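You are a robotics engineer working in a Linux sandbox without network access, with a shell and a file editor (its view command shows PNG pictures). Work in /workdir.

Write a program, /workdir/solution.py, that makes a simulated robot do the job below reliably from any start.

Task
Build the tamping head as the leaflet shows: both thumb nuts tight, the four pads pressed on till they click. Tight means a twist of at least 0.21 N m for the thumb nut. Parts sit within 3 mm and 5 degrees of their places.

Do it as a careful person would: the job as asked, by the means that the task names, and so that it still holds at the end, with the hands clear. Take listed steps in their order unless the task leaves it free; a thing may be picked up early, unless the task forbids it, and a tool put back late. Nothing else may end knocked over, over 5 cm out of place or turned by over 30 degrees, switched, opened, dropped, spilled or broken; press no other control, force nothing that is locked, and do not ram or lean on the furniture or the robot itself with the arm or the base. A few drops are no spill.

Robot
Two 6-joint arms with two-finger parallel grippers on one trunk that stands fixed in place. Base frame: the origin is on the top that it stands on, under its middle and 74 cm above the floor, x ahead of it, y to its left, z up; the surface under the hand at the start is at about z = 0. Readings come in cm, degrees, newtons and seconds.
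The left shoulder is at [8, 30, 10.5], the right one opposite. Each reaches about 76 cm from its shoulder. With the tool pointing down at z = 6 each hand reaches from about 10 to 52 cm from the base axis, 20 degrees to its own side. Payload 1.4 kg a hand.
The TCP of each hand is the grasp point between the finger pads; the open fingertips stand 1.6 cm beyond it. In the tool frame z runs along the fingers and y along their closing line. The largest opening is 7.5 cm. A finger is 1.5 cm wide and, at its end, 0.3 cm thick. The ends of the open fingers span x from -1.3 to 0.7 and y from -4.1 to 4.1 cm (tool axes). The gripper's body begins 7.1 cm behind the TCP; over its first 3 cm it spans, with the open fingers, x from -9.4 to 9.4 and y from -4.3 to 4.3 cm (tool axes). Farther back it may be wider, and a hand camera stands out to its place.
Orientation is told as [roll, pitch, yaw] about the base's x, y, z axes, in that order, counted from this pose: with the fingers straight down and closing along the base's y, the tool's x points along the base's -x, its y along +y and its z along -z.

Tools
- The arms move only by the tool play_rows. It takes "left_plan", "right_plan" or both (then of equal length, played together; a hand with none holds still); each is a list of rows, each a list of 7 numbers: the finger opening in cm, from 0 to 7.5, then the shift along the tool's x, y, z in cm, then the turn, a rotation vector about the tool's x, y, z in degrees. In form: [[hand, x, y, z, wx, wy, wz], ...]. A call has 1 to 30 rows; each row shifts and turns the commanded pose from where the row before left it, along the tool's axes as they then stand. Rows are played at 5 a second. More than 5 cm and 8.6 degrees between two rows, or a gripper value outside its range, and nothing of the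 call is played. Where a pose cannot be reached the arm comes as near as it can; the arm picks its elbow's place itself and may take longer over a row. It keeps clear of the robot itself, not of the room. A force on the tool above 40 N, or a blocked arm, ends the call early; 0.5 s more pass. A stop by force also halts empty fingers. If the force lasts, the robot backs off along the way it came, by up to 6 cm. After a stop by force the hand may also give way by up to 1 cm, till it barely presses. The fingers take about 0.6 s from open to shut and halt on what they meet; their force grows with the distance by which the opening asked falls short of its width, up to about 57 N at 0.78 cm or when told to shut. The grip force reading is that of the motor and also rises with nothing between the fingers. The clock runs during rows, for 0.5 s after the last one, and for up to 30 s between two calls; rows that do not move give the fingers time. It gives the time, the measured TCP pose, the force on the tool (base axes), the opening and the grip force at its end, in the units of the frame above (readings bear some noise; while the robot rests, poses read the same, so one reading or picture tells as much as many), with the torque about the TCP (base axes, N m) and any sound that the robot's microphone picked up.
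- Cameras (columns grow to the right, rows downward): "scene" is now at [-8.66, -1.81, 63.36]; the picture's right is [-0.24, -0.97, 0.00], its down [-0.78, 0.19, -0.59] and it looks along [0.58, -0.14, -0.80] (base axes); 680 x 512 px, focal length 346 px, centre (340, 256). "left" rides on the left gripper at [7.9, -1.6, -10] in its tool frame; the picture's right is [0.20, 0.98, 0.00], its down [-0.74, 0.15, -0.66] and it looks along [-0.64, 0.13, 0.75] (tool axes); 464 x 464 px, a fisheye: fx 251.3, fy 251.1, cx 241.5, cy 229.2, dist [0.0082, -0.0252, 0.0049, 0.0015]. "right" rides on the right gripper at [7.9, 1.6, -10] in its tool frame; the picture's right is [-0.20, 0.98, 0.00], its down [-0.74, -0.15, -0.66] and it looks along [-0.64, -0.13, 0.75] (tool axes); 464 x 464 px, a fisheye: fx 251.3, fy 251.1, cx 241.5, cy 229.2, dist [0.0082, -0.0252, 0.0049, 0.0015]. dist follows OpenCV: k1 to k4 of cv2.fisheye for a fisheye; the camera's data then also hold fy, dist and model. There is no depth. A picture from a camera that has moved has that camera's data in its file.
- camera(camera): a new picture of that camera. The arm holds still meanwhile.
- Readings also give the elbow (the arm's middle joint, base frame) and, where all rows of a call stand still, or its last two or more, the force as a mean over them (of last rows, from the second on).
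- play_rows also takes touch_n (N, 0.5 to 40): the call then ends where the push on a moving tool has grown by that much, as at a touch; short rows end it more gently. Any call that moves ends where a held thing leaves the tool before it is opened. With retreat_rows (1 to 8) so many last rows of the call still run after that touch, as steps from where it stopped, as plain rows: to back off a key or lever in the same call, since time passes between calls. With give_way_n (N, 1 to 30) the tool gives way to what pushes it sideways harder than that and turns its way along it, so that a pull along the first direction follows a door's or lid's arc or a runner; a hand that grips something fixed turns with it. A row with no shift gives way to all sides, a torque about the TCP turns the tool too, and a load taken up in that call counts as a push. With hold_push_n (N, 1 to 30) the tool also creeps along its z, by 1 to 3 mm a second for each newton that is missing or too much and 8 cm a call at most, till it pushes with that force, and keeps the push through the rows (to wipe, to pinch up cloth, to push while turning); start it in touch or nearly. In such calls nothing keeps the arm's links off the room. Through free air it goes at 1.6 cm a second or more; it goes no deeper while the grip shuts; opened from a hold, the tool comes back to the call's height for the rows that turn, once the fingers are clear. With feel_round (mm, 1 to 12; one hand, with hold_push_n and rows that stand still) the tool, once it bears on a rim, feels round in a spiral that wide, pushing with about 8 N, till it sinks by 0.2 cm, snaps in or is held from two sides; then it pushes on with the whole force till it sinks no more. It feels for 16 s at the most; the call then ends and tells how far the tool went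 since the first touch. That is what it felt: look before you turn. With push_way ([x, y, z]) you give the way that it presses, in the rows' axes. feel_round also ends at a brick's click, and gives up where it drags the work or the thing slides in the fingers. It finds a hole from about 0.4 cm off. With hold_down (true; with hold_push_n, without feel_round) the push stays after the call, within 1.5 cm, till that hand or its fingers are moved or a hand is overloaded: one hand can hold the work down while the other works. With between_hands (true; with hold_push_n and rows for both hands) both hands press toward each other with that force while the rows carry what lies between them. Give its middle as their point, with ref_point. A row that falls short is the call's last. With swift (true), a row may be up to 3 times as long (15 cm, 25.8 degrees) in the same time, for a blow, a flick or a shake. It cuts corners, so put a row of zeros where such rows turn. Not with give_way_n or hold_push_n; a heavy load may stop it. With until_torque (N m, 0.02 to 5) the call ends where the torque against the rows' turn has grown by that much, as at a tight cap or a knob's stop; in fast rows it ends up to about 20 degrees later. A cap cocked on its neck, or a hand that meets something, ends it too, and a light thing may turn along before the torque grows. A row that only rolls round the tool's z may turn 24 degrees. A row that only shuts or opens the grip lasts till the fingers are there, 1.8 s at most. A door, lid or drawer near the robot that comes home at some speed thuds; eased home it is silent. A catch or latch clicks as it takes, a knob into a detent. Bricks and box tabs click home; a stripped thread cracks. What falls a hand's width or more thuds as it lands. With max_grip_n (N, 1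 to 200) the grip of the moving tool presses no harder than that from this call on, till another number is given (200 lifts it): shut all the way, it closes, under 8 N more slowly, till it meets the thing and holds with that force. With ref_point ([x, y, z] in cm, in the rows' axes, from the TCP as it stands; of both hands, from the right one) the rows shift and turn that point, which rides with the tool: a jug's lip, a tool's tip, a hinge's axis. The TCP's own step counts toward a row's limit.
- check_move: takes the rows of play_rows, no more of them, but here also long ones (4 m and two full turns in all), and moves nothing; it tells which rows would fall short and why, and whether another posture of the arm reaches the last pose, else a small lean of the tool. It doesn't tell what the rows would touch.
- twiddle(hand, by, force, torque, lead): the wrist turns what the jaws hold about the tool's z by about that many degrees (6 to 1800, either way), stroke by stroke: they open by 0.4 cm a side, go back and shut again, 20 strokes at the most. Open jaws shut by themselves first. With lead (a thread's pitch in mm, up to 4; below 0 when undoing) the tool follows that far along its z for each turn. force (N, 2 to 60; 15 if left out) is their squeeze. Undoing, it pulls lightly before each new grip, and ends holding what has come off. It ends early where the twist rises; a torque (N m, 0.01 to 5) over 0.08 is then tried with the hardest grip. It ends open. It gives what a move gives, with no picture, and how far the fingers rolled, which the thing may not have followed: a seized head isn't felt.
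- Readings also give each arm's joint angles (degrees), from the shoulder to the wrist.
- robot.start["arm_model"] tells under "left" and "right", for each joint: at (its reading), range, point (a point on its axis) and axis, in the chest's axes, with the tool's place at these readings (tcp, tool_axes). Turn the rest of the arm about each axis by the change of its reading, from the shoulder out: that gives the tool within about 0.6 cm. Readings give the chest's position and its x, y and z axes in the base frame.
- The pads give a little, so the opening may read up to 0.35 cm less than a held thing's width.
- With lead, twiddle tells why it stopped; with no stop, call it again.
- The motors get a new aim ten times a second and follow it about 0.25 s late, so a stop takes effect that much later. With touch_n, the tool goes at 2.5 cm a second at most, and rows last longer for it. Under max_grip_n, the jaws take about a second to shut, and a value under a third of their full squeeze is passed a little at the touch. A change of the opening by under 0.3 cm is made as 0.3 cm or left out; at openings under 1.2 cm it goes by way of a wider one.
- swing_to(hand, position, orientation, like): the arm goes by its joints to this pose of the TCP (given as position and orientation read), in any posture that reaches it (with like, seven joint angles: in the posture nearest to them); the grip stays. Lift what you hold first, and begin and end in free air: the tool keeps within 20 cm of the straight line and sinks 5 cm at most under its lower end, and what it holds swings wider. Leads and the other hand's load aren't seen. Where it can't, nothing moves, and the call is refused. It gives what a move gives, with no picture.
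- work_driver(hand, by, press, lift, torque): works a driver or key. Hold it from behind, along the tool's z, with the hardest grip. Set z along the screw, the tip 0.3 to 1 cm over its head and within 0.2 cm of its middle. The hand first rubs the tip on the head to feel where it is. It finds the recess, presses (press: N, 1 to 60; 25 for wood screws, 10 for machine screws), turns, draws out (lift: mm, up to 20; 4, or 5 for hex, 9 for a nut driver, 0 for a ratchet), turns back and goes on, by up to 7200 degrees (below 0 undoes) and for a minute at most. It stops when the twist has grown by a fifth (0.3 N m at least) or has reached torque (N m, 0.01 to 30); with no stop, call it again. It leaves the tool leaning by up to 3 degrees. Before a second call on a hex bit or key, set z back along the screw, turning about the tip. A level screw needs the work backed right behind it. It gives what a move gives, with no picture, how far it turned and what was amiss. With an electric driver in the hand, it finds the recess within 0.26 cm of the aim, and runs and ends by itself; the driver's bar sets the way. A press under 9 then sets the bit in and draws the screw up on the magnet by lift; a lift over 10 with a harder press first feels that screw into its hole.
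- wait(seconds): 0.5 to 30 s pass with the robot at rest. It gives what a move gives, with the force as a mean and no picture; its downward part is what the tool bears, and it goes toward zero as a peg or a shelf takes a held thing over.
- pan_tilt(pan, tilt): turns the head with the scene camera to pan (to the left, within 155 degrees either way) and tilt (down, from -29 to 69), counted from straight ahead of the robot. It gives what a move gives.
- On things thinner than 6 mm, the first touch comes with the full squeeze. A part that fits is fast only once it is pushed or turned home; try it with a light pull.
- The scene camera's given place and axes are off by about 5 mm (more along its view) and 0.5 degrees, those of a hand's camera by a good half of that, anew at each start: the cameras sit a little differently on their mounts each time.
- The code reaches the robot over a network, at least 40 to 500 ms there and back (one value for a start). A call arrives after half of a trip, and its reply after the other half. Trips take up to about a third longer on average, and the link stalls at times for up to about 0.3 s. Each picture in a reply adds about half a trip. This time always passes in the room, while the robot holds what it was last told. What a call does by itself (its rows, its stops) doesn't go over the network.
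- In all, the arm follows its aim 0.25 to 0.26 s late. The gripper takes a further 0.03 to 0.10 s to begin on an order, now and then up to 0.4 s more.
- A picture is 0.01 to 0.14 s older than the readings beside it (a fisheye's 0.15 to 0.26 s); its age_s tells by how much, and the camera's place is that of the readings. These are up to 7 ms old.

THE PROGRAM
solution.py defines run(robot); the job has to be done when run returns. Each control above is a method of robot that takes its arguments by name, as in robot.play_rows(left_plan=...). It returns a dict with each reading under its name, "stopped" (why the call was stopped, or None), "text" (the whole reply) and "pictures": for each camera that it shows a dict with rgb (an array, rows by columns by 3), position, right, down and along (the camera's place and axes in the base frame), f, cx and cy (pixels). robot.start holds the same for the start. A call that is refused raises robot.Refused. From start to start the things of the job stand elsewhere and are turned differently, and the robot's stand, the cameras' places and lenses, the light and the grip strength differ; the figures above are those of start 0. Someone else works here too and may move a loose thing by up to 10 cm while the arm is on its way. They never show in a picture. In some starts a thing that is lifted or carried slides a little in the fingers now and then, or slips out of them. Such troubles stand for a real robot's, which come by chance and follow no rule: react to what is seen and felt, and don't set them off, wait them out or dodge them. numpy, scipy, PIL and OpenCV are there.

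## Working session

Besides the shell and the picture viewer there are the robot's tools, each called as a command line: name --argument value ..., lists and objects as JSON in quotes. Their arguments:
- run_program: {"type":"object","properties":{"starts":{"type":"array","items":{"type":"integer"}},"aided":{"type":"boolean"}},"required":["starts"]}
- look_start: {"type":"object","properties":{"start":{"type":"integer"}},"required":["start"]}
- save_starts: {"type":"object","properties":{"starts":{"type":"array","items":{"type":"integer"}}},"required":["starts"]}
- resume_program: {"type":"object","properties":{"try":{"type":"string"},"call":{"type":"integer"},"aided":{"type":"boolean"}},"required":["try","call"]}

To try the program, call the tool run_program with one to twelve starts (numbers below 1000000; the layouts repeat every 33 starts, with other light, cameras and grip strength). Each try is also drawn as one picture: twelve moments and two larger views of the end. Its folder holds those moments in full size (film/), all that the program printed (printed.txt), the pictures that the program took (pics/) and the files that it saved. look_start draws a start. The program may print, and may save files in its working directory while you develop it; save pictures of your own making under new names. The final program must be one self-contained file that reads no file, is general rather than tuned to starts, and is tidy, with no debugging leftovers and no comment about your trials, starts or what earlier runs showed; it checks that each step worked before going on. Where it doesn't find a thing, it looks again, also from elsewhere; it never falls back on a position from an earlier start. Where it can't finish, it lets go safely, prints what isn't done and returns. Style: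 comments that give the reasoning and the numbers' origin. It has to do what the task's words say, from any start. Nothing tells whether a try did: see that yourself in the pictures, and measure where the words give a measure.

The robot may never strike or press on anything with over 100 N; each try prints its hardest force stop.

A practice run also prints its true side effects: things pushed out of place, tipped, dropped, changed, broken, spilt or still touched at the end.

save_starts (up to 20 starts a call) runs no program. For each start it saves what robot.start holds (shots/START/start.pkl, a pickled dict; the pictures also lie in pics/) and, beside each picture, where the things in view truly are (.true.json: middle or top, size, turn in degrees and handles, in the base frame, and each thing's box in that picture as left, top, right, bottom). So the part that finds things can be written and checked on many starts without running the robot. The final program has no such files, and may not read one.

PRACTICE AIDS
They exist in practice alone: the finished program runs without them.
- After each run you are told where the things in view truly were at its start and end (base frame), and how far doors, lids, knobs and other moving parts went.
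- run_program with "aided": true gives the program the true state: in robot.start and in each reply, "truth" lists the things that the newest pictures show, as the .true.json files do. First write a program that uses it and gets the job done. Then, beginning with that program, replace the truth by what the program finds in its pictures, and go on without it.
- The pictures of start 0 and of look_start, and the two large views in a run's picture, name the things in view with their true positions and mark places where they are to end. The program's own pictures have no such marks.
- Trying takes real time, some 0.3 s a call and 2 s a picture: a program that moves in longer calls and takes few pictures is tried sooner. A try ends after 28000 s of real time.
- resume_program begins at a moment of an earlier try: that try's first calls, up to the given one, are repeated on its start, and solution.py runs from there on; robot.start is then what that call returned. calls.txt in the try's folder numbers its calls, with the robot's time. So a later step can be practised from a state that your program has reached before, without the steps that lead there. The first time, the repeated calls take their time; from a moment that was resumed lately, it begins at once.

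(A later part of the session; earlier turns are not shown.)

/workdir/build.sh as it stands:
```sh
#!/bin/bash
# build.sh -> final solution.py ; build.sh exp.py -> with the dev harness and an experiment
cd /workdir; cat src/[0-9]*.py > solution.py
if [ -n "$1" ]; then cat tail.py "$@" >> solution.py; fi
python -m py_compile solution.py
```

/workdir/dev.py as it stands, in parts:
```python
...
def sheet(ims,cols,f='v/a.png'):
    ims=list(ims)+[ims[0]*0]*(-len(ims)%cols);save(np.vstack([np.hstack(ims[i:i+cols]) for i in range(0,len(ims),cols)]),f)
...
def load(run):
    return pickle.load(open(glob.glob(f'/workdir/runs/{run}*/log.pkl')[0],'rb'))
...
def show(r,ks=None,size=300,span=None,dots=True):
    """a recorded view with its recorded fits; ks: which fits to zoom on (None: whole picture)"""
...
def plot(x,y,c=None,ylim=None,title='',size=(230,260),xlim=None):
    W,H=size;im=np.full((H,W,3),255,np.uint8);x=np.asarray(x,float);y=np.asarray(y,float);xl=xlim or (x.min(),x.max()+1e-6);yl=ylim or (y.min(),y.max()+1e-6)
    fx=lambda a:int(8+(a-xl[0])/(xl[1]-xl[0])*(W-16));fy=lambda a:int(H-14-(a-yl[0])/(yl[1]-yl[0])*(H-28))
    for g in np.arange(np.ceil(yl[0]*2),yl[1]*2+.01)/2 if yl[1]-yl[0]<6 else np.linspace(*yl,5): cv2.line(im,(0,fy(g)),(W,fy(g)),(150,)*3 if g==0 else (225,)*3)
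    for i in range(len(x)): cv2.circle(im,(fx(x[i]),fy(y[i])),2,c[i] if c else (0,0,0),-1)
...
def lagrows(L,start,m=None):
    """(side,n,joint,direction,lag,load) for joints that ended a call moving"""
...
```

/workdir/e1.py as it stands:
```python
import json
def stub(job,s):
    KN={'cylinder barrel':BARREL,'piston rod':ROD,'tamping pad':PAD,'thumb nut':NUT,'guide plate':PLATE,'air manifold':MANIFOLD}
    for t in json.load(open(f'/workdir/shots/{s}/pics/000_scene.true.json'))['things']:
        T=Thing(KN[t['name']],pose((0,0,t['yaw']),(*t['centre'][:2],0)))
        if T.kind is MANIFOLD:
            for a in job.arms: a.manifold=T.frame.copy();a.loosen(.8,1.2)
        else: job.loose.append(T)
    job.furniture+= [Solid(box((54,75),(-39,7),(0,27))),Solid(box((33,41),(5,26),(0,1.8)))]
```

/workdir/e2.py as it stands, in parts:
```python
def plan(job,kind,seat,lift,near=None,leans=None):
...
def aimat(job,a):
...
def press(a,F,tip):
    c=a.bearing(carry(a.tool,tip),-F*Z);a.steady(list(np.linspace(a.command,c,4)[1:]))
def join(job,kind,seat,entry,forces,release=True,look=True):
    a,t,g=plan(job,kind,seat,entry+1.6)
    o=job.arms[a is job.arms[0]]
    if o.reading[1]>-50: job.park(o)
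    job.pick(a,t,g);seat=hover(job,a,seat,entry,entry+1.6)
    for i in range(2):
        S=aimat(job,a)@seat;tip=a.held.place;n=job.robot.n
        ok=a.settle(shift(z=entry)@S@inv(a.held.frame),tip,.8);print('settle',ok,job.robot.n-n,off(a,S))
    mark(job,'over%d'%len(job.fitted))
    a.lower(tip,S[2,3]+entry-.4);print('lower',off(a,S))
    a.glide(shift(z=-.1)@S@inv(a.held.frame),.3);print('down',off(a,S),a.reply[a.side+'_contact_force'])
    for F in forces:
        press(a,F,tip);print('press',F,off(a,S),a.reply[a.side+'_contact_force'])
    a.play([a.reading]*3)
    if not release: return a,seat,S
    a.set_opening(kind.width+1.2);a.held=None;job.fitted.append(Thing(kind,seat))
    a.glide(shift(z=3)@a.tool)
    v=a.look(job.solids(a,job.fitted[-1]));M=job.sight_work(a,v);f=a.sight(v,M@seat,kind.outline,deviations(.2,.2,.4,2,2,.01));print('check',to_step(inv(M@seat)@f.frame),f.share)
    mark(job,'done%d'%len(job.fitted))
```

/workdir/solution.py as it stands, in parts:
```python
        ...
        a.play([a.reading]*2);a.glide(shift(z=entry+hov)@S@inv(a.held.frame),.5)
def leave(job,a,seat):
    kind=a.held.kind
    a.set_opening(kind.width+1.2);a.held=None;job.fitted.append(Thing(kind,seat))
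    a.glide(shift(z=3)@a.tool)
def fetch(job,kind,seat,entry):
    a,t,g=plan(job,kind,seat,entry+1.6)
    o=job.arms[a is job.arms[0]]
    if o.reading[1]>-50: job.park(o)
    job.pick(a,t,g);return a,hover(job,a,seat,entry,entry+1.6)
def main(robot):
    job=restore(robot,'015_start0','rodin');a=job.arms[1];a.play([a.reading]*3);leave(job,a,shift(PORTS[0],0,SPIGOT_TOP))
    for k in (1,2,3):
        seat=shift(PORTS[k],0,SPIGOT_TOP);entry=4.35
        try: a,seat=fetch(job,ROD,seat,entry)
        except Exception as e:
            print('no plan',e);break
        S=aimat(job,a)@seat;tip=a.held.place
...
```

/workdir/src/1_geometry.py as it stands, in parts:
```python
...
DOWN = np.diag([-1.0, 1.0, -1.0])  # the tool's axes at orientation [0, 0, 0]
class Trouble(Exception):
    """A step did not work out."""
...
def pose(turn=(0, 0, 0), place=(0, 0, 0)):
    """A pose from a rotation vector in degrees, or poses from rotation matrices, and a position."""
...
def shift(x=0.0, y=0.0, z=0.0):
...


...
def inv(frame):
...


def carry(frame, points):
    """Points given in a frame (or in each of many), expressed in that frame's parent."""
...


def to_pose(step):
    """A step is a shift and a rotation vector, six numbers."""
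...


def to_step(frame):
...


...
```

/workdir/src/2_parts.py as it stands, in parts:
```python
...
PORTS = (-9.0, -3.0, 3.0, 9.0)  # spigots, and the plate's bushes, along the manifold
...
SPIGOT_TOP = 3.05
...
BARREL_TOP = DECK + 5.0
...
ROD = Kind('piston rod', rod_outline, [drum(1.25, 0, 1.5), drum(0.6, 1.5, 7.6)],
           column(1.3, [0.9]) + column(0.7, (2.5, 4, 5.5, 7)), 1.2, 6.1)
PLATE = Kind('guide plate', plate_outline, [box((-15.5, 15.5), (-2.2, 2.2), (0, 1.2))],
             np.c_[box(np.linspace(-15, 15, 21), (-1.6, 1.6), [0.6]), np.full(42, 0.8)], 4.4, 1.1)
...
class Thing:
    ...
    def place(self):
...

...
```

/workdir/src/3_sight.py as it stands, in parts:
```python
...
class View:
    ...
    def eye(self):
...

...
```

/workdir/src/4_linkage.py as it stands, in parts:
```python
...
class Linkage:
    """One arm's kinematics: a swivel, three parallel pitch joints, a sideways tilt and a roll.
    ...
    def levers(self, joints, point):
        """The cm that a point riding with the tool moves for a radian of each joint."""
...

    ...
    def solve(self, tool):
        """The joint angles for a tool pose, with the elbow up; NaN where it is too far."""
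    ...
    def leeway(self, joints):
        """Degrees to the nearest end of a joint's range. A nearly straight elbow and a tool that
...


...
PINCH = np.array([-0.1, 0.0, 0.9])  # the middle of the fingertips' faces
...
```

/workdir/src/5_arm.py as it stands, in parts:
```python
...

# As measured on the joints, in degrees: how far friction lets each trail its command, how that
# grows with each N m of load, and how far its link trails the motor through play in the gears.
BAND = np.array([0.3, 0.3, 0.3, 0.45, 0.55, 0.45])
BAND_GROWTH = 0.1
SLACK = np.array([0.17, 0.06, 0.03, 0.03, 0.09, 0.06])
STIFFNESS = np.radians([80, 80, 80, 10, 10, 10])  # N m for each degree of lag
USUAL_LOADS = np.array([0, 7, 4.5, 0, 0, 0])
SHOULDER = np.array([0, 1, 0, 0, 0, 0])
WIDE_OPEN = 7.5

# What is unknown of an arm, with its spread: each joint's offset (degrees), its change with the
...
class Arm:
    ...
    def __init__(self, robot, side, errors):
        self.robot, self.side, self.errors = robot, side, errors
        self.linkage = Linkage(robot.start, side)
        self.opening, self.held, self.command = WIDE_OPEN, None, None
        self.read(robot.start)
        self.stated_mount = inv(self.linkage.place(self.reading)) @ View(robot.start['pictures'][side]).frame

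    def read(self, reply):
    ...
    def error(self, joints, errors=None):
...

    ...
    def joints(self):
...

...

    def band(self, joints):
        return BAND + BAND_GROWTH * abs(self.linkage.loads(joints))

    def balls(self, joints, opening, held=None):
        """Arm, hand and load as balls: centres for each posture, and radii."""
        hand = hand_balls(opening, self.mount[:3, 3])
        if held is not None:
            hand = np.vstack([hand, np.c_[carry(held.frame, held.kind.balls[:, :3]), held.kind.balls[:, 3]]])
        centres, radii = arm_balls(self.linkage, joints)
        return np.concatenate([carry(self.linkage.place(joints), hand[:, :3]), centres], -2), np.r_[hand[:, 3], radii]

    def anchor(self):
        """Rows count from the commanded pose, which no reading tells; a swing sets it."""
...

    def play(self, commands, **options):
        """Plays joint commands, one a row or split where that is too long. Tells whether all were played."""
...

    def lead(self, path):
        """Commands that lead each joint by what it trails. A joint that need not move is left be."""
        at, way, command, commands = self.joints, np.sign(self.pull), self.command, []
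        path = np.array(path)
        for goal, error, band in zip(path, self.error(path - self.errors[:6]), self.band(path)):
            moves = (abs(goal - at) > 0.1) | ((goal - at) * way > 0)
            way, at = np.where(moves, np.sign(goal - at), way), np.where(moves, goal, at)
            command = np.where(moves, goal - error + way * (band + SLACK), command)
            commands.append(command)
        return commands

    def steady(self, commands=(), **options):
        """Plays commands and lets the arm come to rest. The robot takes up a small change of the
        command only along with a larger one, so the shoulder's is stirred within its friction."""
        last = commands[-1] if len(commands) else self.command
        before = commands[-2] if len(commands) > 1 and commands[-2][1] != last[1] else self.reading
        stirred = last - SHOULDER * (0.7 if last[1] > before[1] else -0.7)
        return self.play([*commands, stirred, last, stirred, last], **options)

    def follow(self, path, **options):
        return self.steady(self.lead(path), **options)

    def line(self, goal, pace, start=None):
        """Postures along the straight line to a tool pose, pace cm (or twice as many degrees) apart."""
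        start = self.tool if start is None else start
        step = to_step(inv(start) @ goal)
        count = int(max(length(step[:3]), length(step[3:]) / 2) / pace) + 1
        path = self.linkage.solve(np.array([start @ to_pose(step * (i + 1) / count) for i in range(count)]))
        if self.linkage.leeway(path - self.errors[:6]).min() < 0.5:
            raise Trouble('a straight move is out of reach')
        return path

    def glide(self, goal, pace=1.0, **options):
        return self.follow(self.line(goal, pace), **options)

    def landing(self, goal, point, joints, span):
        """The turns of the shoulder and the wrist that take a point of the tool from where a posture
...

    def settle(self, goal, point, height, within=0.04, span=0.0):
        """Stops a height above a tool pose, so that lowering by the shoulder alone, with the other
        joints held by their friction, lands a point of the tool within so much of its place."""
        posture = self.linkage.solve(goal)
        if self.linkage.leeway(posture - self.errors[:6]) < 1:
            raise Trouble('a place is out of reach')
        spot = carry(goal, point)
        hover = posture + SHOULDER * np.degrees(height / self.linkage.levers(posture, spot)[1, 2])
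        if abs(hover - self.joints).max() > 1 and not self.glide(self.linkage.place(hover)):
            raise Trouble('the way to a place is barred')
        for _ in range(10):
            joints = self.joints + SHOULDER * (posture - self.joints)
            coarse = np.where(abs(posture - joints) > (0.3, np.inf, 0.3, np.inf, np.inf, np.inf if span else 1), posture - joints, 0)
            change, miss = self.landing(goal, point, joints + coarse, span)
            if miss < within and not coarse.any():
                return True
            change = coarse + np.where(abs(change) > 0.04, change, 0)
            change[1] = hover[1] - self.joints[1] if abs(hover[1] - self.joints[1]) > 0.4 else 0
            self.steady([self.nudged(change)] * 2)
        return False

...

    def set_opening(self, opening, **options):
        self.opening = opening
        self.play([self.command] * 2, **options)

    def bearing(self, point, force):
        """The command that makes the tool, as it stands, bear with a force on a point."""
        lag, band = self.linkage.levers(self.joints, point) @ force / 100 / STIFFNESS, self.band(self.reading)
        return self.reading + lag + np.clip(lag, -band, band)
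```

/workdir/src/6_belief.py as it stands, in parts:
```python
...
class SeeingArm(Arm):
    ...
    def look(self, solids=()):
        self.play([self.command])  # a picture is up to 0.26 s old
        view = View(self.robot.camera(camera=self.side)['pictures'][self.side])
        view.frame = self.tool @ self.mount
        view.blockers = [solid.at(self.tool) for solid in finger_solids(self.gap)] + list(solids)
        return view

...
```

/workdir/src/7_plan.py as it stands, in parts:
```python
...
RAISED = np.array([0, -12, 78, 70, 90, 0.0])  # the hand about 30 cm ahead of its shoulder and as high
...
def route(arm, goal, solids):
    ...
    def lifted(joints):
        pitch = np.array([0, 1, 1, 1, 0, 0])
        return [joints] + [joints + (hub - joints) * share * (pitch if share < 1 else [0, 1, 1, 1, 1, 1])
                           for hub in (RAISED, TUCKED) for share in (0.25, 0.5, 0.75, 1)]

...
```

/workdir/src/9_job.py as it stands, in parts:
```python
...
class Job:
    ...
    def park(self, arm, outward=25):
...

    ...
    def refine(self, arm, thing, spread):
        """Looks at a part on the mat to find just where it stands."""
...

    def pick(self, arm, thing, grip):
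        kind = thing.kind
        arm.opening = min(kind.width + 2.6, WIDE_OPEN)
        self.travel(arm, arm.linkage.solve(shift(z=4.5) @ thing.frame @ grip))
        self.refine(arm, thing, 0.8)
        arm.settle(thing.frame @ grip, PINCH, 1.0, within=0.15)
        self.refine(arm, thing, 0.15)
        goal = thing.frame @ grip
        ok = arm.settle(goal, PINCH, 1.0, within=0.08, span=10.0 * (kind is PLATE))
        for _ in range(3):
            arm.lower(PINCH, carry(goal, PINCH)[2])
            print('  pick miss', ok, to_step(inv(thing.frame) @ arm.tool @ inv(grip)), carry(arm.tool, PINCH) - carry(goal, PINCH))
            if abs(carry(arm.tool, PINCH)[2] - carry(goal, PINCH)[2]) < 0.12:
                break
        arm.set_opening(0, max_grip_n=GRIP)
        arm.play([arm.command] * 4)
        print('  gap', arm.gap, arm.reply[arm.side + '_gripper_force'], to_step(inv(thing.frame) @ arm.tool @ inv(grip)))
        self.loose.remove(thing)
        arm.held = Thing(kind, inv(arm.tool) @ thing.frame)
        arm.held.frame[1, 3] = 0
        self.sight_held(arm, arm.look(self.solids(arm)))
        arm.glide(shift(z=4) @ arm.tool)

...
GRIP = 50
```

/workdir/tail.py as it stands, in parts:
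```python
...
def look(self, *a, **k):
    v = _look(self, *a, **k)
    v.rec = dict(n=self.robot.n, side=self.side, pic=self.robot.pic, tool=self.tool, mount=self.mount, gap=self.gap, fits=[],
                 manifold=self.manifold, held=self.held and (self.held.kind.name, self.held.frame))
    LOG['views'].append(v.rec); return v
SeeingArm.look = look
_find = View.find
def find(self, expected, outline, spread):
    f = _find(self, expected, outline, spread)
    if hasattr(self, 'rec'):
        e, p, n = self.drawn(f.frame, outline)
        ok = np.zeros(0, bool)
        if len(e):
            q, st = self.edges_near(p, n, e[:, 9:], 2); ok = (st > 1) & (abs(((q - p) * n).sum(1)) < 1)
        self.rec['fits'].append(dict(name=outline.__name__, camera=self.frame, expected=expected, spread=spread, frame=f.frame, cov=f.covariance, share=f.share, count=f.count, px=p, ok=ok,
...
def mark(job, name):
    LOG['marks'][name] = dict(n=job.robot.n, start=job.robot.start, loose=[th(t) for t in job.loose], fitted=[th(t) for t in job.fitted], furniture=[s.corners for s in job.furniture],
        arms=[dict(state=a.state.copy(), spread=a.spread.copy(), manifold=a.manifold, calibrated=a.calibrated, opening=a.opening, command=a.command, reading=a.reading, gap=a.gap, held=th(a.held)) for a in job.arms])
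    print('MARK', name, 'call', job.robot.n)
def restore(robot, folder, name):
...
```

View /workdir/v/a.png

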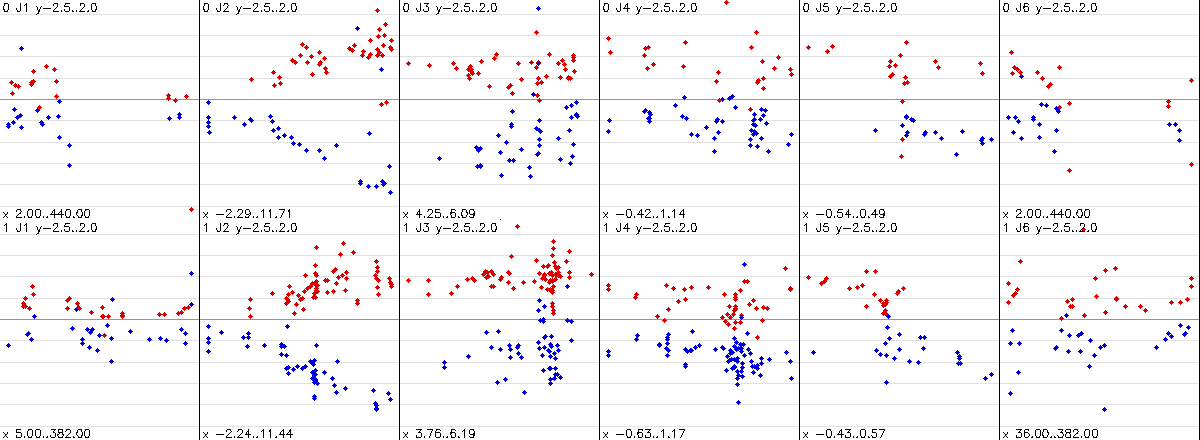

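```bash
cd /workdir && python - <<'E'
p='src/5_arm.py';s=open(p).read()
a=s.index("# As measured on the joints");b=s.index("SLACK = ")
s=s[:a]+'''# As measured on the joints, in degrees: how far friction lets each trail its command, how that
# grows with each N m of load, how far each N m makes it sag, and how far its link trails the
# motor through play in the gears.
BAND = np.array([0.3, 0.28, 0.3, 0.55, 0.55, 0.45])
BAND_GROWTH = 0.12
SAG = np.array([0, 0.035, 0.02, 0.55, 1.0, 0])
'''+s[b:]
s=s.replace("SHOULDER = np.array([0, 1, 0, 0, 0, 0])\n","SHOULDER = np.array([0, 1, 0, 0, 0, 0])\nPITCH = np.array([0, 1, 1, 1, 0, 0])\n")
s=s.replace("""        self.read(robot.start)
        self.stated""","""        self.habit = np.zeros((2, 6))  # what this arm adds to the middle and to the width of each band
        self.read(robot.start)
        self.stated""")
a=s.index("    def band(self");b=s.index("    def balls(")
s=s[:a]+'''    def trail(self, joints, way):
        """How far each joint trails its command while it turns that way. For way 0 it is the middle
        of the band in which friction holds the joint."""
        loads = self.linkage.loads(joints)
        return way * (BAND + BAND_GROWTH * abs(loads) + self.habit[1]) - SAG * loads + self.habit[0]

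'''+s[b:]
a=s.index("    def lead(self");b=s.index("    def line(")
s=s[:a]+'''    def lead(self, path):
        """Commands that lead each joint by what it trails. A joint that need not move is left be."""
        at, command, commands = self.joints, self.command, []
        way = np.zeros(6)
        for goal in path:
            moves = (abs(goal - at) > 0.12) | ((goal - at) * way > 0)
            way, at = np.where(moves, np.sign(goal - at), way), np.where(moves, goal, at)
            reading = goal - self.error(goal - self.errors[:6]) + way * SLACK
            command = np.where(moves, reading + self.trail(reading, way), command)
            commands.append(command)
        return commands

    def steady(self, commands, free=True, **options):
        """Plays commands and lets the arm come to rest. The robot takes up a small change of the
        command only along with a larger one, so the shoulder's is stirred within its friction.
        A free move, one that touches nothing, shows how far the joints trail."""
        before, last = self.reading, commands[-1]
        recent = last - [self.command, *commands][max(len(commands) - 3, 0)]
        down = recent[1] > 0 if abs(recent[1]) > 1 else last[1] > (before + self.trail(before, 0))[1]
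        if len(commands) > 3 and recent[1]:
            down = recent[1] > 0
        stirred = last - SHOULDER * (0.6 if down else -0.6)
        done = self.play([*commands, stirred, last, stirred, last], **options)
        if done and free:
            way = np.sign(recent) * ((self.reading - before) * np.sign(recent) > 0.15) * (abs(recent) > 0.05)
            surprise = np.clip(self.command - self.reading - self.trail(self.reading, way), -0.5, 0.5)
            self.habit = np.clip(self.habit + 0.25 * surprise * (abs(way), way), [[-0.6], [-0.2]], 0.6)
        return done

    def follow(self, path, **options):
        return self.steady(self.lead(path), **options)

'''+s[b:]
a=s.index("    def settle(self");b=s.index("    def set_opening(")
s=s[:a]+'''    def settle(self, goal, point, height, within=0.05, span=0.0):
        """Stops a height above a tool pose, so that lowering by the shoulder alone, with the other
        joints held by their friction, lands a point of the tool within so much of its place.
        The heavy joints move in jerks, so the wrist makes up for their small errors."""
        posture = self.linkage.solve(goal)
        if self.linkage.leeway(posture - self.errors[:6]) < 1:
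            raise Trouble('a place is out of reach')
        spot = carry(goal, point)
        hover = posture + SHOULDER * np.degrees(height / self.linkage.levers(posture, spot)[1, 2])
        if abs(hover - self.joints).max() > 2.5 and not self.glide(self.linkage.place(hover), 0.7):
            raise Trouble('the way to a place is barred')
        for _ in range(8):
            off = posture - self.joints
            coarse = np.where(abs(off) > (0.35, np.inf, 1.2, np.inf, np.inf, np.inf if span else 1.5), off, 0)
            change, miss = self.landing(goal, point, self.joints + SHOULDER * off + coarse, span)
            sink = change[1] + hover[1] - self.joints[1]  # what the shoulder lacks of the hovering height
            change = coarse + np.where(abs(change) > 0.05, change, 0)
            change[1] = sink if abs(sink) > 0.55 else 0
            if miss < within and not change[:3].any():
                return True
            self.steady([self.nudged(change)] * 2)
        return False

    def nudged(self, change):
        """The command for a small change of the joints; it errs on the short side. Pitch joints that
        are to stay get the middle of their bands, where a jolt does not shift them."""
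        way = np.sign(change)
        lag = np.maximum((self.command - self.reading) * way, self.trail(self.reading, 0.85 * way) * way)
        rest = np.where(PITCH, self.reading + self.trail(self.reading, 0), self.command)
        return np.where(way, self.reading + change + way * lag + SLACK * (way - self.pull), rest)

    def lower(self, point, z, **options):
        """Lowers (or raises) a point of the tool to a height by the shoulder alone."""
        spot = carry(self.tool, point)
        change = SHOULDER * np.degrees((z - spot[2]) / self.linkage.levers(self.joints, spot)[1, 2])
        rest = self.nudged(np.zeros(6))
        start = np.where(SHOULDER, self.reading + self.trail(self.reading, np.sign(change)), rest)
        return self.steady([rest, *np.linspace(start, start + change, 2 + int(abs(z - spot[2]) / 0.3))], **options)

    def relax(self):
        """Takes the push off the joints without moving them."""
        self.play([self.reading + self.trail(self.reading, 0)] * 2)

'''+s[b:]
s=s.replace("""        self.opening = opening
        self.play([self.command] * 2, **options)""","""        self.opening = opening
        self.play([self.nudged(np.zeros(6))] * (6 if opening == 0 else 2), **options)""")
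s=s.replace("""        lag, band = self.linkage.levers(self.joints, point) @ force / 100 / STIFFNESS, self.band(self.reading)
        return self.reading + lag + np.clip(lag, -band, band)""","""        lag = self.linkage.levers(self.joints, point) @ force / 100 / STIFFNESS
        return self.reading + lag + self.trail(self.reading, np.clip(lag / 0.5, -1, 1))""")
open(p,'w').write(s)
p='src/6_belief.py';s=open(p).read()
s=s.replace("        self.play([self.command])  # a picture is up to 0.26 s old\n","")
open(p,'w').write(s)
p='src/7_plan.py';s=open(p).read()
s=s.replace("        pitch = np.array([0, 1, 1, 1, 0, 0])\n","").replace("(pitch if share","(PITCH if share")
open(p,'w').write(s)
p='src/9_job.py';s=open(p).read()
a=s.index("        arm.settle(thing.frame @ grip, PINCH, 1.0, within=0.15)");b=s.index("        print('  gap'")
s=s[:a]+'''        n=self.robot.n
        arm.settle(thing.frame @ grip, PINCH, 1.0, within=0.3)
        self.refine(arm, thing, 0.15)
        goal = thing.frame @ grip
        ok = arm.settle(goal, PINCH, 1.0, within=0.1, span=10.0 * (kind is PLATE))
        for _ in range(3):
            arm.lower(PINCH, carry(goal, PINCH)[2])
            print('  pick miss', ok, self.robot.n-n, to_step(inv(thing.frame) @ arm.tool @ inv(grip))[3:], carry(arm.tool, PINCH) - carry(goal, PINCH))
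            if abs(carry(arm.tool, PINCH)[2] - carry(goal, PINCH)[2]) < 0.17:
                break
        arm.set_opening(0, max_grip_n=GRIP)
'''+s[b:]
s=s.replace("to_step(inv(thing.frame) @ arm.tool @ inv(grip)))\n        self.loose","carry(arm.tool, PINCH) - carry(goal, PINCH))\n        self.loose")
open(p,'w').write(s)
s=open('tail.py').read()
s=s.replace("gap=a.gap, held","gap=a.gap, habit=a.habit, held")
open('tail.py','w').write(s)
s=open('e2.py').read()
s=s.replace("a.steady(list(np.linspace(a.command,c,4)[1:]))","a.steady(list(np.linspace(a.command,c,4)[1:]),free=False)")
s=s[:s.index("def join(")]+'''def leave(job,a,seat):
    kind=a.held.kind;a.relax()
    a.set_opening(kind.width+1.2);a.held=None;job.fitted.append(Thing(kind,seat))
    a.glide(shift(z=3)@a.tool)
def fetch(job,kind,seat,entry):
    a,t,g=plan(job,kind,seat,entry+1.6)
    o=job.arms[a is job.arms[0]]
    if o.reading[1]>-50: job.park(o)
    job.pick(a,t,g);return a,hover(job,a,seat,entry,entry+1.6)
def peck(job,a,seat,entry,depth,span=0,looks=2):
    for i in range(looks):
        S=aimat(job,a)@seat;tip=a.held.place;n=job.robot.n
        ok=a.settle(shift(z=entry)@S@inv(a.held.frame),tip,.8,within=.05 if i==looks-1 else .3,span=span);print('settle',ok,job.robot.n-n,off(a,S))
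    a.lower(tip,S[2,3]+entry-depth,free=False);print('lower',off(a,S),a.reply[a.side+'_contact_force'])
    return S
'''
open('e2.py','w').write(s)
E
cat > e3.py <<'E'
def main(robot):
    job=restore(robot,'015_start0','rodin');a=job.arms[1];leave(job,a,shift(PORTS[0],0,SPIGOT_TOP))
    for k in (1,2,3):
        a,seat=fetch(job,ROD,shift(PORTS[k],0,SPIGOT_TOP),4.35)
        S=peck(job,a,seat,4.35,.8)
        if off(a,S)[2]>3.9: return
        for z in (2.4,1.2,-.1): a.glide(shift(z=z)@S@inv(a.held.frame),.3,free=z>0);print('down',off(a,S),a.reply[a.side+'_contact_force'])
        leave(job,a,seat);a.look();mark(job,'rod%d'%k)
    print(a.habit)
E
./build.sh e1.py e2.py e3.py
```

```text
(no output)
```

resume_program --try "015_start0" --call 290

```text
start 0: the program ran to its end; ended at 841 s after 99 calls; force stops 0; side effects: none; picture: runs/018_start0/film.png
truly, at the start (base frame, cm): air manifold middle [32.7, -12.9, 5.0], turned -88.0 degrees; cylinder barrel middle [27.3, 13.0, 2.5], turned 71.0 degrees; piston rod middle [46.0, -6.0, 3.8], turned -93.0 degrees; cylinder barrel middle [24.7, 20.1, 2.5], turned -67.0 degrees; piston rod middle [59.8, 10.8, 3.8], turned -145.0 degrees; cylinder barrel middle [47.6, -0.9, 2.5], turned -129.0 degrees; piston rod middle [19.9, 14.7, 3.8], turned -167.0 degrees; cylinder barrel middle [54.3, 17.6, 2.5], turned -174.0 degrees; piston rod middle [47.6, 6.5, 3.8], turned -158.0 degrees; guide plate middle [19.9, -17.8, 0.6], turned -110.0 degrees; tamping pad middle [47.4, -44.7, 1.3], turned 23.0 degrees; tamping pad middle [34.1, -49.2, 1.3], turned -152.0 degrees; tamping pad middle [47.4, -20.1, 1.3], turned -72.0 degrees; tamping pad middle [24.1, -38.0, 1.3], turned 120.0 degrees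; thumb nut middle [38.9, -32.8, 0.9], turned 21.0 degrees; thumb nut middle [43.2, -12.7, 0.9], turned 131.0 degrees
truly, at the end (base frame, cm): air manifold middle [32.7, -12.9, 5.0], turned -88.0 degrees; cylinder barrel middle [32.4, -3.9, 4.9], turned 40.0 degrees; piston rod middle [32.7, -9.9, 6.8], turned -59.0 degrees; cylinder barrel middle [32.9, -15.9, 4.9], turned -99.0 degrees; piston rod middle [33.1, -22.0, 6.8], turned -147.0 degrees; cylinder barrel middle [33.0, -21.9, 4.9], turned -18.0 degrees; piston rod middle [32.4, -4.0, 6.8], turned 161.0 degrees; cylinder barrel middle [32.7, -9.9, 4.9], turned 131.0 degrees; piston rod middle [32.9, -16.0, 6.8], turned 162.0 degrees; guide plate middle [19.9, -17.8, 0.6], turned -110.0 degrees; tamping pad middle [47.4, -44.7, 1.3], turned 23.0 degrees; tamping pad middle [34.1, -49.2, 1.3], turned -152.0 degrees; tamping pad middle [47.4, -20.1, 1.3], turned -72.0 degrees; tamping pad middle [24.1, -38.0, 1.3], turned 120.0 degrees; thumb nut middle [38.9, -32.8, 0.9], turned 21.0 degrees; thumb nut middle [43.2, -12.7, 0.9], turned 131.0 degrees
3 -0.04  4.93  0.84  0.18  0.09]
  held [ 0.    0.01 -0.02 -0.32 -0.05  0.01] 0.83 44 sd [0.02 0.06 0.07 0.68 0.26 0.46]
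  work [ 0.05  0.04  0.03  0.06 -0.06 -0.06] 0.83 100
settle True 1 [0.01 0.03 4.89 0.52 0.04 0.03]
lower [ 0.08 -0.13  3.55 -1.87 -0.24  0.19] [-2.2, -0.8, -0.5]
down [ 0.06 -0.13  2.32 -0.23 -0.04 -0.08] [1.7, 1.5, 0.6]
down [ 0.04 -0.07  1.26 -0.02 -0.   -0.18] [1.0, 0.9, 1.9]
down [ 0.05 -0.06  0.18 -0.12  0.02 -0.19] [-0.2, 1.0, 7.3]
MARK rod1 call 321
plan piston rod 3.3404758232996805 left [47.6  6.5  0. ] 30
  pick miss True 6 [0.71 0.23 0.1 ] [ 0.06 -0.02  0.43]
  pick miss True 7 [ 0.25 -0.11  0.11] [ 0.08 -0.03  0.  ]
  gap 1.09 45.8 [ 0.04  0.01 -0.04]
  held [ 0.16 -0.13  0.05 -1.11 -1.25 -0.  ] 0.89 47 sd [0.04 0.03 0.05 0.52 0.68 0.45]
hover cost 2.976706549764005
  held [-0.    0.   -0.01 -0.1  -0.02 -0.  ] 0.83 44 sd [0.05 0.04 0.06 0.57 0.67 0.45]
  work [ 0.01  0.03  0.03  0.05 -0.01  0.05] 0.89 76
settle True 1 [ 0.22 -0.    4.91  0.24  0.01  0.12]
  held [-0.18  0.13 -0.13  1.27  1.51  0.01] 0.85 46 sd [0.04 0.03 0.05 0.6  0.73 0.44]
  work [ 0.02  0.04  0.05  0.07 -0.05  0.05] 0.86 76
settle False 9 [-0.02  0.01  5.1   0.26  0.88 -0.36]
lower [-0.09  0.27  3.16 -1.05 -0.37 -0.5 ] [-3.0, 4.7, -1.7]
down [-0.09 -0.14  2.33 -0.27  0.15  0.13] [1.2, -3.9, -1.1]
down [-0.08 -0.09  1.08 -0.08  0.12  0.13] [3.2, -6.0, 0.4]
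down [-0.05 -0.08  0.09 -0.01 -0.06  0.24] [2.2, -5.1, -0.1]
MARK rod2 call 358
plan piston rod 7.130765466661654 left [59.8 10.8  0. ] 50
  pick miss True 7 [ 1.23  1.05 -0.22] [ 0.13 -0.04  0.71]
  pick miss True 8 [ 0.73  0.56 -0.23] [ 0.1  -0.05 -0.06]
  gap 1.09 48.7 [ 0.08 -0.03 -0.19]
  held [ 0.03  0.04 -0.08  1.56 -0.39  0.01] 0.98 49 sd [0.02 0.07 0.02 0.91 0.36 0.43]
hover cost 3.34273601448614
  held [-0.03  0.04 -0.16  0.89  0.06 -0.04] 0.84 42 sd [0.02 0.11 0.05 0.97 0.36 0.43]
  work [-0.01  0.02  0.02  0.03  0.01  0.03] 0.74 40
settle True 4 [-0.16  0.01  4.91  0.35 -0.21  0.16]
  held [-0.    0.05 -0.02  0.47  0.02 -0.01] 0.82 42 sd [0.02 0.1  0.05 0.92 0.36 0.43]
  work None 0.71 39
settle True 1 [ 0.02  0.02  4.85  0.77 -0.49 -0.22]
lower [ 0.04 -0.04  3.32 -0.8  -0.42 -0.26] [0.3, -1.2, 0.9]
down [-0.1   0.02  1.9  -0.46  0.01  0.21] [3.5, -4.7, -0.7]
down [-0.1   0.01  1.17 -0.05  0.1   0.26] [4.9, -8.1, 0.7]
down [-0.01  0.13  0.01 -0.04  0.02  0.17] [0.7, -1.5, 7.0]
MARK rod3 call 389
[[-0.03 -0.31  0.6  -0.05 -0.06 -0.17]
 [ 0.08  0.13 -0.2   0.18  0.09  0.07]]
calls 389 real 263
```

```bash
cd /workdir && cat > e3.py <<'E'
def main(robot):
    job=restore(robot,'018_start0','rod3')
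    a,seat=fetch(job,PLATE,shift(0,0,BARREL_TOP),3.25)
    mark(job,'plateover')
    for y in (4,-4):
        a.glide(shift(z=4.85)@a.manifold@seat@shift(0,y,0)@inv(a.held.frame));S=aimat(job,a)@seat
    a.glide(shift(z=4.85)@a.manifold@seat@inv(a.held.frame));aimat(job,a)
    tip=a.held.place;n=robot.n
    ok=a.settle(shift(z=3.25)@S@inv(a.held.frame),tip,.8,within=.05,span=9);print('settle',ok,job.robot.n-n,off(a,S))
    a.look();mark(job,'plateset')
    a.lower(tip,S[2,3]+2.5,free=False);print('lower',off(a,S),a.reply[a.side+'_contact_force'])
    a.look();mark(job,'platelow')
E
./build.sh e1.py e2.py e3.py
```

```text
(no output)
```

resume_program --try "018_start0" --call 389

```text
start 0: the program ran to its end; ended at 902 s after 29 calls; force stops 0; side effects: th plate is still touched; picture: runs/019_start0/film.png
truly, at the start (base frame, cm): air manifold middle [32.7, -12.9, 5.0], turned -88.0 degrees; cylinder barrel middle [27.3, 13.0, 2.5], turned 71.0 degrees; piston rod middle [46.0, -6.0, 3.8], turned -93.0 degrees; cylinder barrel middle [24.7, 20.1, 2.5], turned -67.0 degrees; piston rod middle [59.8, 10.8, 3.8], turned -145.0 degrees; cylinder barrel middle [47.6, -0.9, 2.5], turned -129.0 degrees; piston rod middle [19.9, 14.7, 3.8], turned -167.0 degrees; cylinder barrel middle [54.3, 17.6, 2.5], turned -174.0 degrees; piston rod middle [47.6, 6.5, 3.8], turned -158.0 degrees; guide plate middle [19.9, -17.8, 0.6], turned -110.0 degrees; tamping pad middle [47.4, -44.7, 1.3], turned 23.0 degrees; tamping pad middle [34.1, -49.2, 1.3], turned -152.0 degrees; tamping pad middle [47.4, -20.1, 1.3], turned -72.0 degrees; tamping pad middle [24.1, -38.0, 1.3], turned 120.0 degrees; thumb nut middle [38.9, -32.8, 0.9], turned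 21.0 degrees; thumb nut middle [43.2, -12.7, 0.9], turned 131.0 degrees
truly, at the end (base frame, cm): air manifold middle [32.7, -12.9, 5.0], turned -88.0 degrees; cylinder barrel middle [32.5, -3.9, 4.9], turned 37.0 degrees; piston rod middle [23.1, -10.5, 1.2], turned -83.0 degrees; cylinder barrel middle [26.4, -16.1, 1.5], turned -74.0 degrees; piston rod middle [31.9, -22.2, 6.9], turned -144.0 degrees; cylinder barrel middle [32.2, -22.0, 5.2], turned -17.0 degrees; cylinder barrel middle [23.6, -10.4, 1.5], turned 95.0 degrees; piston rod middle [24.6, -16.6, 1.4], turned 25.0 degrees; guide plate middle [32.3, -13.5, 11.2], turned -88.0 degrees; tamping pad middle [47.4, -44.7, 1.3], turned 23.0 degrees; tamping pad middle [34.1, -49.2, 1.3], turned -152.0 degrees; tamping pad middle [47.4, -20.1, 1.3], turned -72.0 degrees; tamping pad middle [24.1, -38.0, 1.3], turned 120.0 degrees; thumb nut middle [38.9, -32.8, 0.9], turned 21.0 degrees; thumb nut middle [43.2, -12.7, 0.9], turned 131.0 degrees; leaflet middle [63.1, -15.8, 13.3], turned -89.0 degrees
plan guide plate 1.4384578902964542 left [ 19.9 -17.8   0. ] 30
  pick miss True 4 [0.45 0.3  0.26] [-0.14 -0.01  0.09]
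  gap 4.37 45.3 [ 0.06  0.09 -0.  ]
  held [-0.03  0.02 -0.01 -0.36 -0.78  0.16] 0.77 225 sd [0.01 0.01 0.01 0.31 0.08 0.06]
hover cost 0.09260824203458251
MARK plateover call 400
  held [ 0.02 -0.   -0.01 -0.38 -0.32  0.03] 0.86 251 sd [0.01 0.01 0.01 0.3  0.06 0.05]
  work None 0.83 10
  held [-0.01 -0.01  0.   -0.25  0.3   0.26] 0.80 234 sd [0.01 0.01 0.01 0.3  0.07 0.05]
  work None 0.00 0
  held [ 0.    0.   -0.   -0.1   0.14  0.08] 0.82 240 sd [0.01 0.01 0.01 0.3  0.07 0.05]
  work [ 0.03 -0.06  0.03 -0.03 -0.07 -0.17] 0.94 59
settle False 9 [-0.08 -0.1   3.57  0.35 -0.25 -0.17]
MARK plateset call 416
lower [ 0.59 -0.34  3.22 -0.83 -1.37 -0.88] [-5.3, 6.6, -1.8]
MARK platelow call 418
calls 418 real 93
```

```bash
cd /workdir && cat > t.py <<'E'
from dev import *
L=load('019')
V=L['views'];print([(r['n'],len(r['fits'])) for r in V])
sheet([show(r,size=330) for r in V[:8]],4)
for n,k,kw,r in L['calls']:
    if k=='play_rows' and n>=399: print(n,len(kw['left_plan']),r['left_joint angles'],r['left_position'],r['stopped'],r['left_contact_force'])
E
python t.py
```

```text
[(391, 1), (394, 1), (397, 1), (402, 2), (404, 2), (406, 2), (416, 0), (418, 0)]
399 30 [55.8, 22.4, 0.0, 61.3, 67.4, 76.6, -26.4] [29.06, -7.45, 20.64] None [-5.4, 4.6, -9.4]
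400 13 [55.6, 39.9, 0.0, 49.9, 65.9, 76.6, -26.3] [32.51, -12.12, 13.37] None [-3.4, 2.8, -4.3]
401 9 [51.4, 52.0, 0.0, 27.5, 77.0, 74.3, -31.1] [36.56, -12.05, 13.55] None [-0.3, -0.7, -1.4]
403 13 [59.1, 32.9, 0.0, 61.4, 59.8, 82.8, -21.5] [30.24, -11.53, 13.32] None [7.9, -4.2, -2.0]
405 9 [55.0, 39.0, 0.0, 52.0, 63.8, 79.5, -26.2] [33.72, -11.52, 13.09] None [-2.7, 7.1, -7.4]
407 8 [55.1, 36.5, 0.0, 57.4, 59.4, 79.4, -26.5] [33.66, -11.56, 12.74] None [7.7, -4.2, -2.8]
408 6 [57.7, 35.6, 0.0, 57.5, 59.3, 72.5, -28.6] [30.1, -13.66, 13.63] None [1.4, -3.4, -5.4]
409 7 [55.8, 35.4, 0.0, 57.6, 59.5, 76.0, -27.7] [32.22, -12.25, 13.6] None [2.5, -2.1, -0.3]
410 6 [55.8, 35.4, 0.0, 57.7, 59.5, 76.6, -27.2] [32.31, -12.18, 13.51] None [-0.3, -0.5, -2.6]
411 6 [55.8, 35.6, 0.0, 57.7, 59.0, 76.3, -27.7] [32.46, -12.33, 13.43] None [-5.1, 5.6, -6.0]
412 6 [55.9, 35.6, 0.0, 57.8, 58.9, 76.0, -27.4] [32.28, -12.46, 13.43] None [-2.8, 1.7, -4.1]
413 6 [55.8, 35.6, 0.0, 57.7, 58.9, 76.5, -27.2] [32.42, -12.35, 13.4] None [-2.5, 2.7, -3.8]
414 6 [55.8, 35.6, 0.0, 57.8, 58.8, 76.2, -27.5] [32.45, -12.42, 13.41] None [-2.7, 2.5, -4.1]
415 6 [55.8, 35.7, 0.0, 57.8, 59.1, 76.1, -27.4] [32.3, -12.36, 13.36] None [-0.3, 2.5, -4.1]
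417 10 [55.8, 36.5, 0.0, 57.7, 58.2, 74.5, -27.4] [32.17, -12.97, 12.9] None [-5.3, 6.6, -1.8]
```

View /workdir/v/a.png

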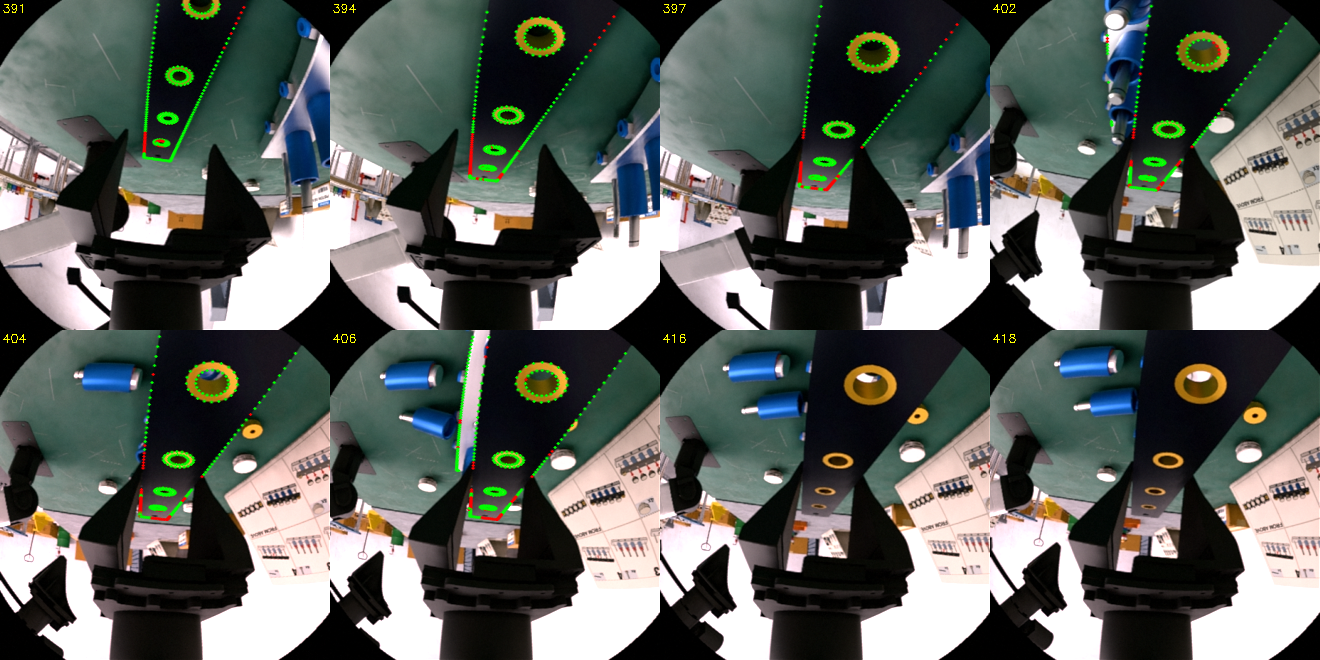

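```bash
cd /workdir && cat > t.py <<'E'
from dev import *
st=pickle.load(open('shots/0/start.pkl','rb'));L=load('019');m=load('018')['marks']['rod3']
K=Linkage(st,'left');C=K.place(m['arms'][0]['command']);Q=m['arms'][0]['reading']
rd=lambda r,h:pose(Rotation.from_euler('xyz',r[h+'_orientation'],degrees=True).as_matrix()@DOWN,r[h+'_position'])
for n,k,kw,r in L['calls']:
    if k!='play_rows' or 'left_plan' not in kw: continue
    for row in kw['left_plan']: c0=K.solve(C);C=C@to_pose(np.array(row[1:]))
    q=K.solve(rd(r,'left'));c=K.solve(C)
    per=-K.levers(q,carry(K.place(q),[0,0,1.3]))[:,2]/100/STIFFNESS
    if n<404: print(n,'dq',q-Q,'lag',c-q,'load',K.loads(q)[1:5].round(1),'deg/N',per[1:5],r['left_contact_force'],r.get('left_mean force'))
    Q=q
print(m['arms'][0]['habit'],m['arms'][0]['state'][12:18],m['arms'][1]['state'][12:18])
E
python t.py
```

```text
390 dq [  8.93  -0.57   7.77  17.37 -14.36 -31.97] lag [ 0.2   1.   -0.15 -0.59 -1.04 -0.38] load [10.5  5.7  0.7  0.2] deg/N [0.35 0.24 0.44 0.18] [-1.5, 4.7, -0.3] None
392 dq [ 0.07 -0.01  7.93 -9.1   0.23  1.04] lag [ 0.13  1.05  1.43 -0.88  0.53  0.41] load [10.4  5.6  0.7  0.2] deg/N [0.35 0.24 0.47 0.18] [0.2, -0.3, 1.7] None
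393 dq [-0.04  0.   -0.06  0.56  0.55  0.14] lag [ 0.17 -0.68  0.54  0.32  0.58  0.28] load [10.4  5.6  0.7  0.2] deg/N [0.34 0.23 0.46 0.17] [-1.2, 1.6, -0.6] None
395 dq [ 0.11  1.12  0.19 -0.12  0.29  0.15] lag [ 0.05  1.09  0.3  -0.24  0.29  0.13] load [10.5  5.6  0.7  0.2] deg/N [0.34 0.23 0.43 0.17] [-1.0, 3.0, 0.7] None
396 dq [-0.14 -0.04  0.04  0.01 -0.02 -0.04] lag [ 0.2  -0.61  0.45 -0.35  0.31  0.17] load [10.5  5.6  0.7  0.2] deg/N [0.34 0.23 0.43 0.17] [0.6, 0.5, -0.2] [0.01, 0.41, -0.08]
398 dq [ 0.02 -0.2  -5.92  9.46  0.41 -0.09] lag [ 0.18 -3.77 -1.05 -0.85 -0.09  0.26] load [10.5  5.6  0.6  0.2] deg/N [0.34 0.22 0.35 0.16] [0.0, -0.2, -6.7] None
399 dq [-14.86 -14.33 -13.    20.4    4.06   6.87] lag [-0.67 -0.36 -2.03 -2.43 -0.26 -0.12] load [8.6 5.5 0.8 0.2] deg/N [0.3  0.23 0.5  0.11] [-5.4, 4.6, -9.4] None
400 dq [ -0.27  17.35 -11.19  -1.67  -0.     0.05] lag [-0.4  -0.4  -0.21 -2.12 -0.26 -0.17] load [10.8  5.5  0.6  0.2] deg/N [0.35 0.22 0.39 0.12] [-3.4, 2.8, -4.3] None
401 dq [ -4.12  12.18 -22.34  11.16  -2.31  -4.79] lag [-0.3  -1.96  3.14 -2.61 -1.34 -0.35] load [11.7  5.2  0.6  0.2] deg/N [0.36 0.21 0.38 0.14] [-0.3, -0.7, -1.4] None
403 dq [  7.72 -19.    33.67 -17.12   8.54   9.65] lag [ 1.69 -3.78  1.03 -1.11 -4.05 -1.03] load [10.1  5.7  0.7  0.1] deg/N [0.33 0.23 0.42 0.03] [7.9, -4.2, -2.0] None
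[[-0.03 -0.31  0.6  -0.05 -0.06 -0.17]
 [ 0.08  0.13 -0.2   0.18  0.09  0.07]] [ 0.    0.01  0.19  0.25  0.26 -0.  ] [-0.    0.04 -0.07  0.15  0.25  0.  ]
```

```bash
cd /workdir && cat > t.py <<'E'
from dev import *
S=lambda s:pickle.load(open(f'shots/{s}/start.pkl','rb'))
L=load('019');print([r['text'] for n,k,kw,r in L['calls'] if n==401][0])
D0=np.vstack([lagrows(load('010'),S(0)),lagrows(load('014'),S(0),load('011')['marks']['cal']),lagrows(load('015'),S(0),load('014')['marks']['done4']),lagrows(load('018'),S(0),load('015')['marks']['rodin'])])
ims=[]
for side in(0,1):
  for j in range(6):
    d=D0[(D0[:,0]==side)&(D0[:,2]==j)]
    res=d[:,4]-(d[:,3]*(BAND[j]+.12*abs(d[:,5]))-SAG[j]*d[:,5])
    ims.append(plot(d[:,1],res,[(220,0,0) if a>0 else (0,0,220) for a in d[:,3]],(-1.5,1.5),f'{side} J{j+1}',(200,170),(0,400)))
sheet(ims,6)
E
python t.py
```

```text
time: 873.8
left_position: [36.56, -12.05, 13.55]
left_orientation: [-0.5, -28.0, -85.7]
left_contact_force: [-0.3, -0.7, -1.4]
left_wrist_torque: [0.04, -0.03, 0.06]
left_finger_gap: 4.37
left_gripper_force: 44.5
left_joint angles: [51.4, 52.0, 0.0, 27.5, 77.0, 74.3, -31.1]
left_elbow: [20.2, 12.18, 26.67]
right_position: [15.97, -35.59, 20.09]
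right_orientation: [-5.1, -43.5, -19.4]
right_contact_force: [0.2, -0.6, 0.4]
right_wrist_torque: [-0.03, 0.01, -0.04]
right_finger_gap: 2.42
right_gripper_force: 0.2
right_joint angles: [-28.6, -60.0, 0.0, 122.1, 74.2, 88.7, -6.7]
right_elbow: [-12.3, -19.99, 23.7]
left joints allow a turn about the tool's z of: [80.0, -10.0]
chest position: [0.01, -0.01, 10.5]
chest axes: [[1.0, 0.0, 0.0], [0.0, 1.0, 0.0], [0.0, 0.0, 1.0]]
head pan, tilt: [-13.8, 53.6]
```

View /workdir/v/a.png

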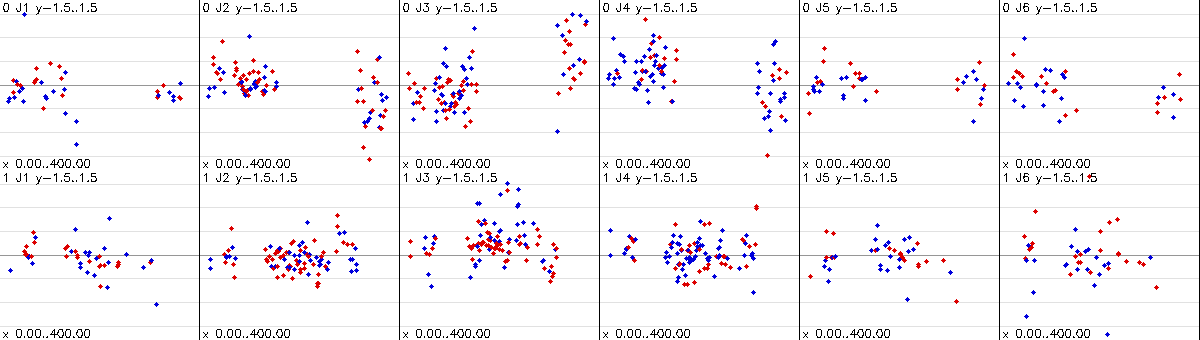

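```bash
cd /workdir && cat > e4.py <<'E'
def swing(a,c):
    t=a.linkage.place(c);o=Rotation.from_matrix(t[:3,:3]@DOWN).as_euler('xyz',degrees=True)
    a.command=c;a.read(a.robot.swing_to(hand=a.side,position=t[:3,3].tolist(),orientation=o.tolist()))
def tests(a,q,name,sw=False,amp=2.5):
    R=[];t=a.reply['time']
    for i in range(7):
        w=np.array([1,1,-1,1,-1,1])*(-1)**i;c=q+w*amp
        if sw: swing(a,c)
        else: a.steady(list(np.linspace(a.command,c,6)[1:]),free=False)
        if i: R.append(np.r_[(c-a.reading),w])
    R=np.array(R);p=R[::2,:6];m=R[1::2,:6]
    print(name,'mid',(p.mean(0)+m.mean(0))/2,'half',abs(p.mean(0)-m.mean(0))/2,'sd',np.sqrt((p.var(0)+m.var(0))*.75),'t %.1f'%((a.reply['time']-t)/7))
def main(robot):
    job=Job(robot);l,a=job.arms
    for b in job.arms: b.anchor()
    q=np.array([-10,15,70,70,90,0.])
    a.follow(np.linspace(a.joints,q,8));tests(a,q,'fresh')
    rng=np.random.default_rng(0)
    for i in range(6):
        g=np.array([-10,-20,85,65,90,0.])+rng.uniform(-1,1,6)*(15,15,10,15,25,90);a.follow(np.linspace(a.joints,g,20))
    a.follow(np.linspace(a.joints,q,20));tests(a,q,'travel')
    for i in range(3): l.follow(np.linspace(l.joints,RAISED+i*3,8))
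    tests(a,q,'idle')
    tests(a,q,'swing',True)
    tests(a,q,'after')
    tests(a,q,'swing 1.6',True,1.6)
    for j in (4,3,0):
        swing(a,q-2*np.eye(6)[j]);out=[]
        for k in range(12):
            r0=a.reading;swing(a,q+(k*.2-.6)*np.eye(6)[j]);out.append((a.command-a.reading)[j])
        print('steps',j,np.array(out))
E
./build.sh e4.py
```

```text
(no output)
```

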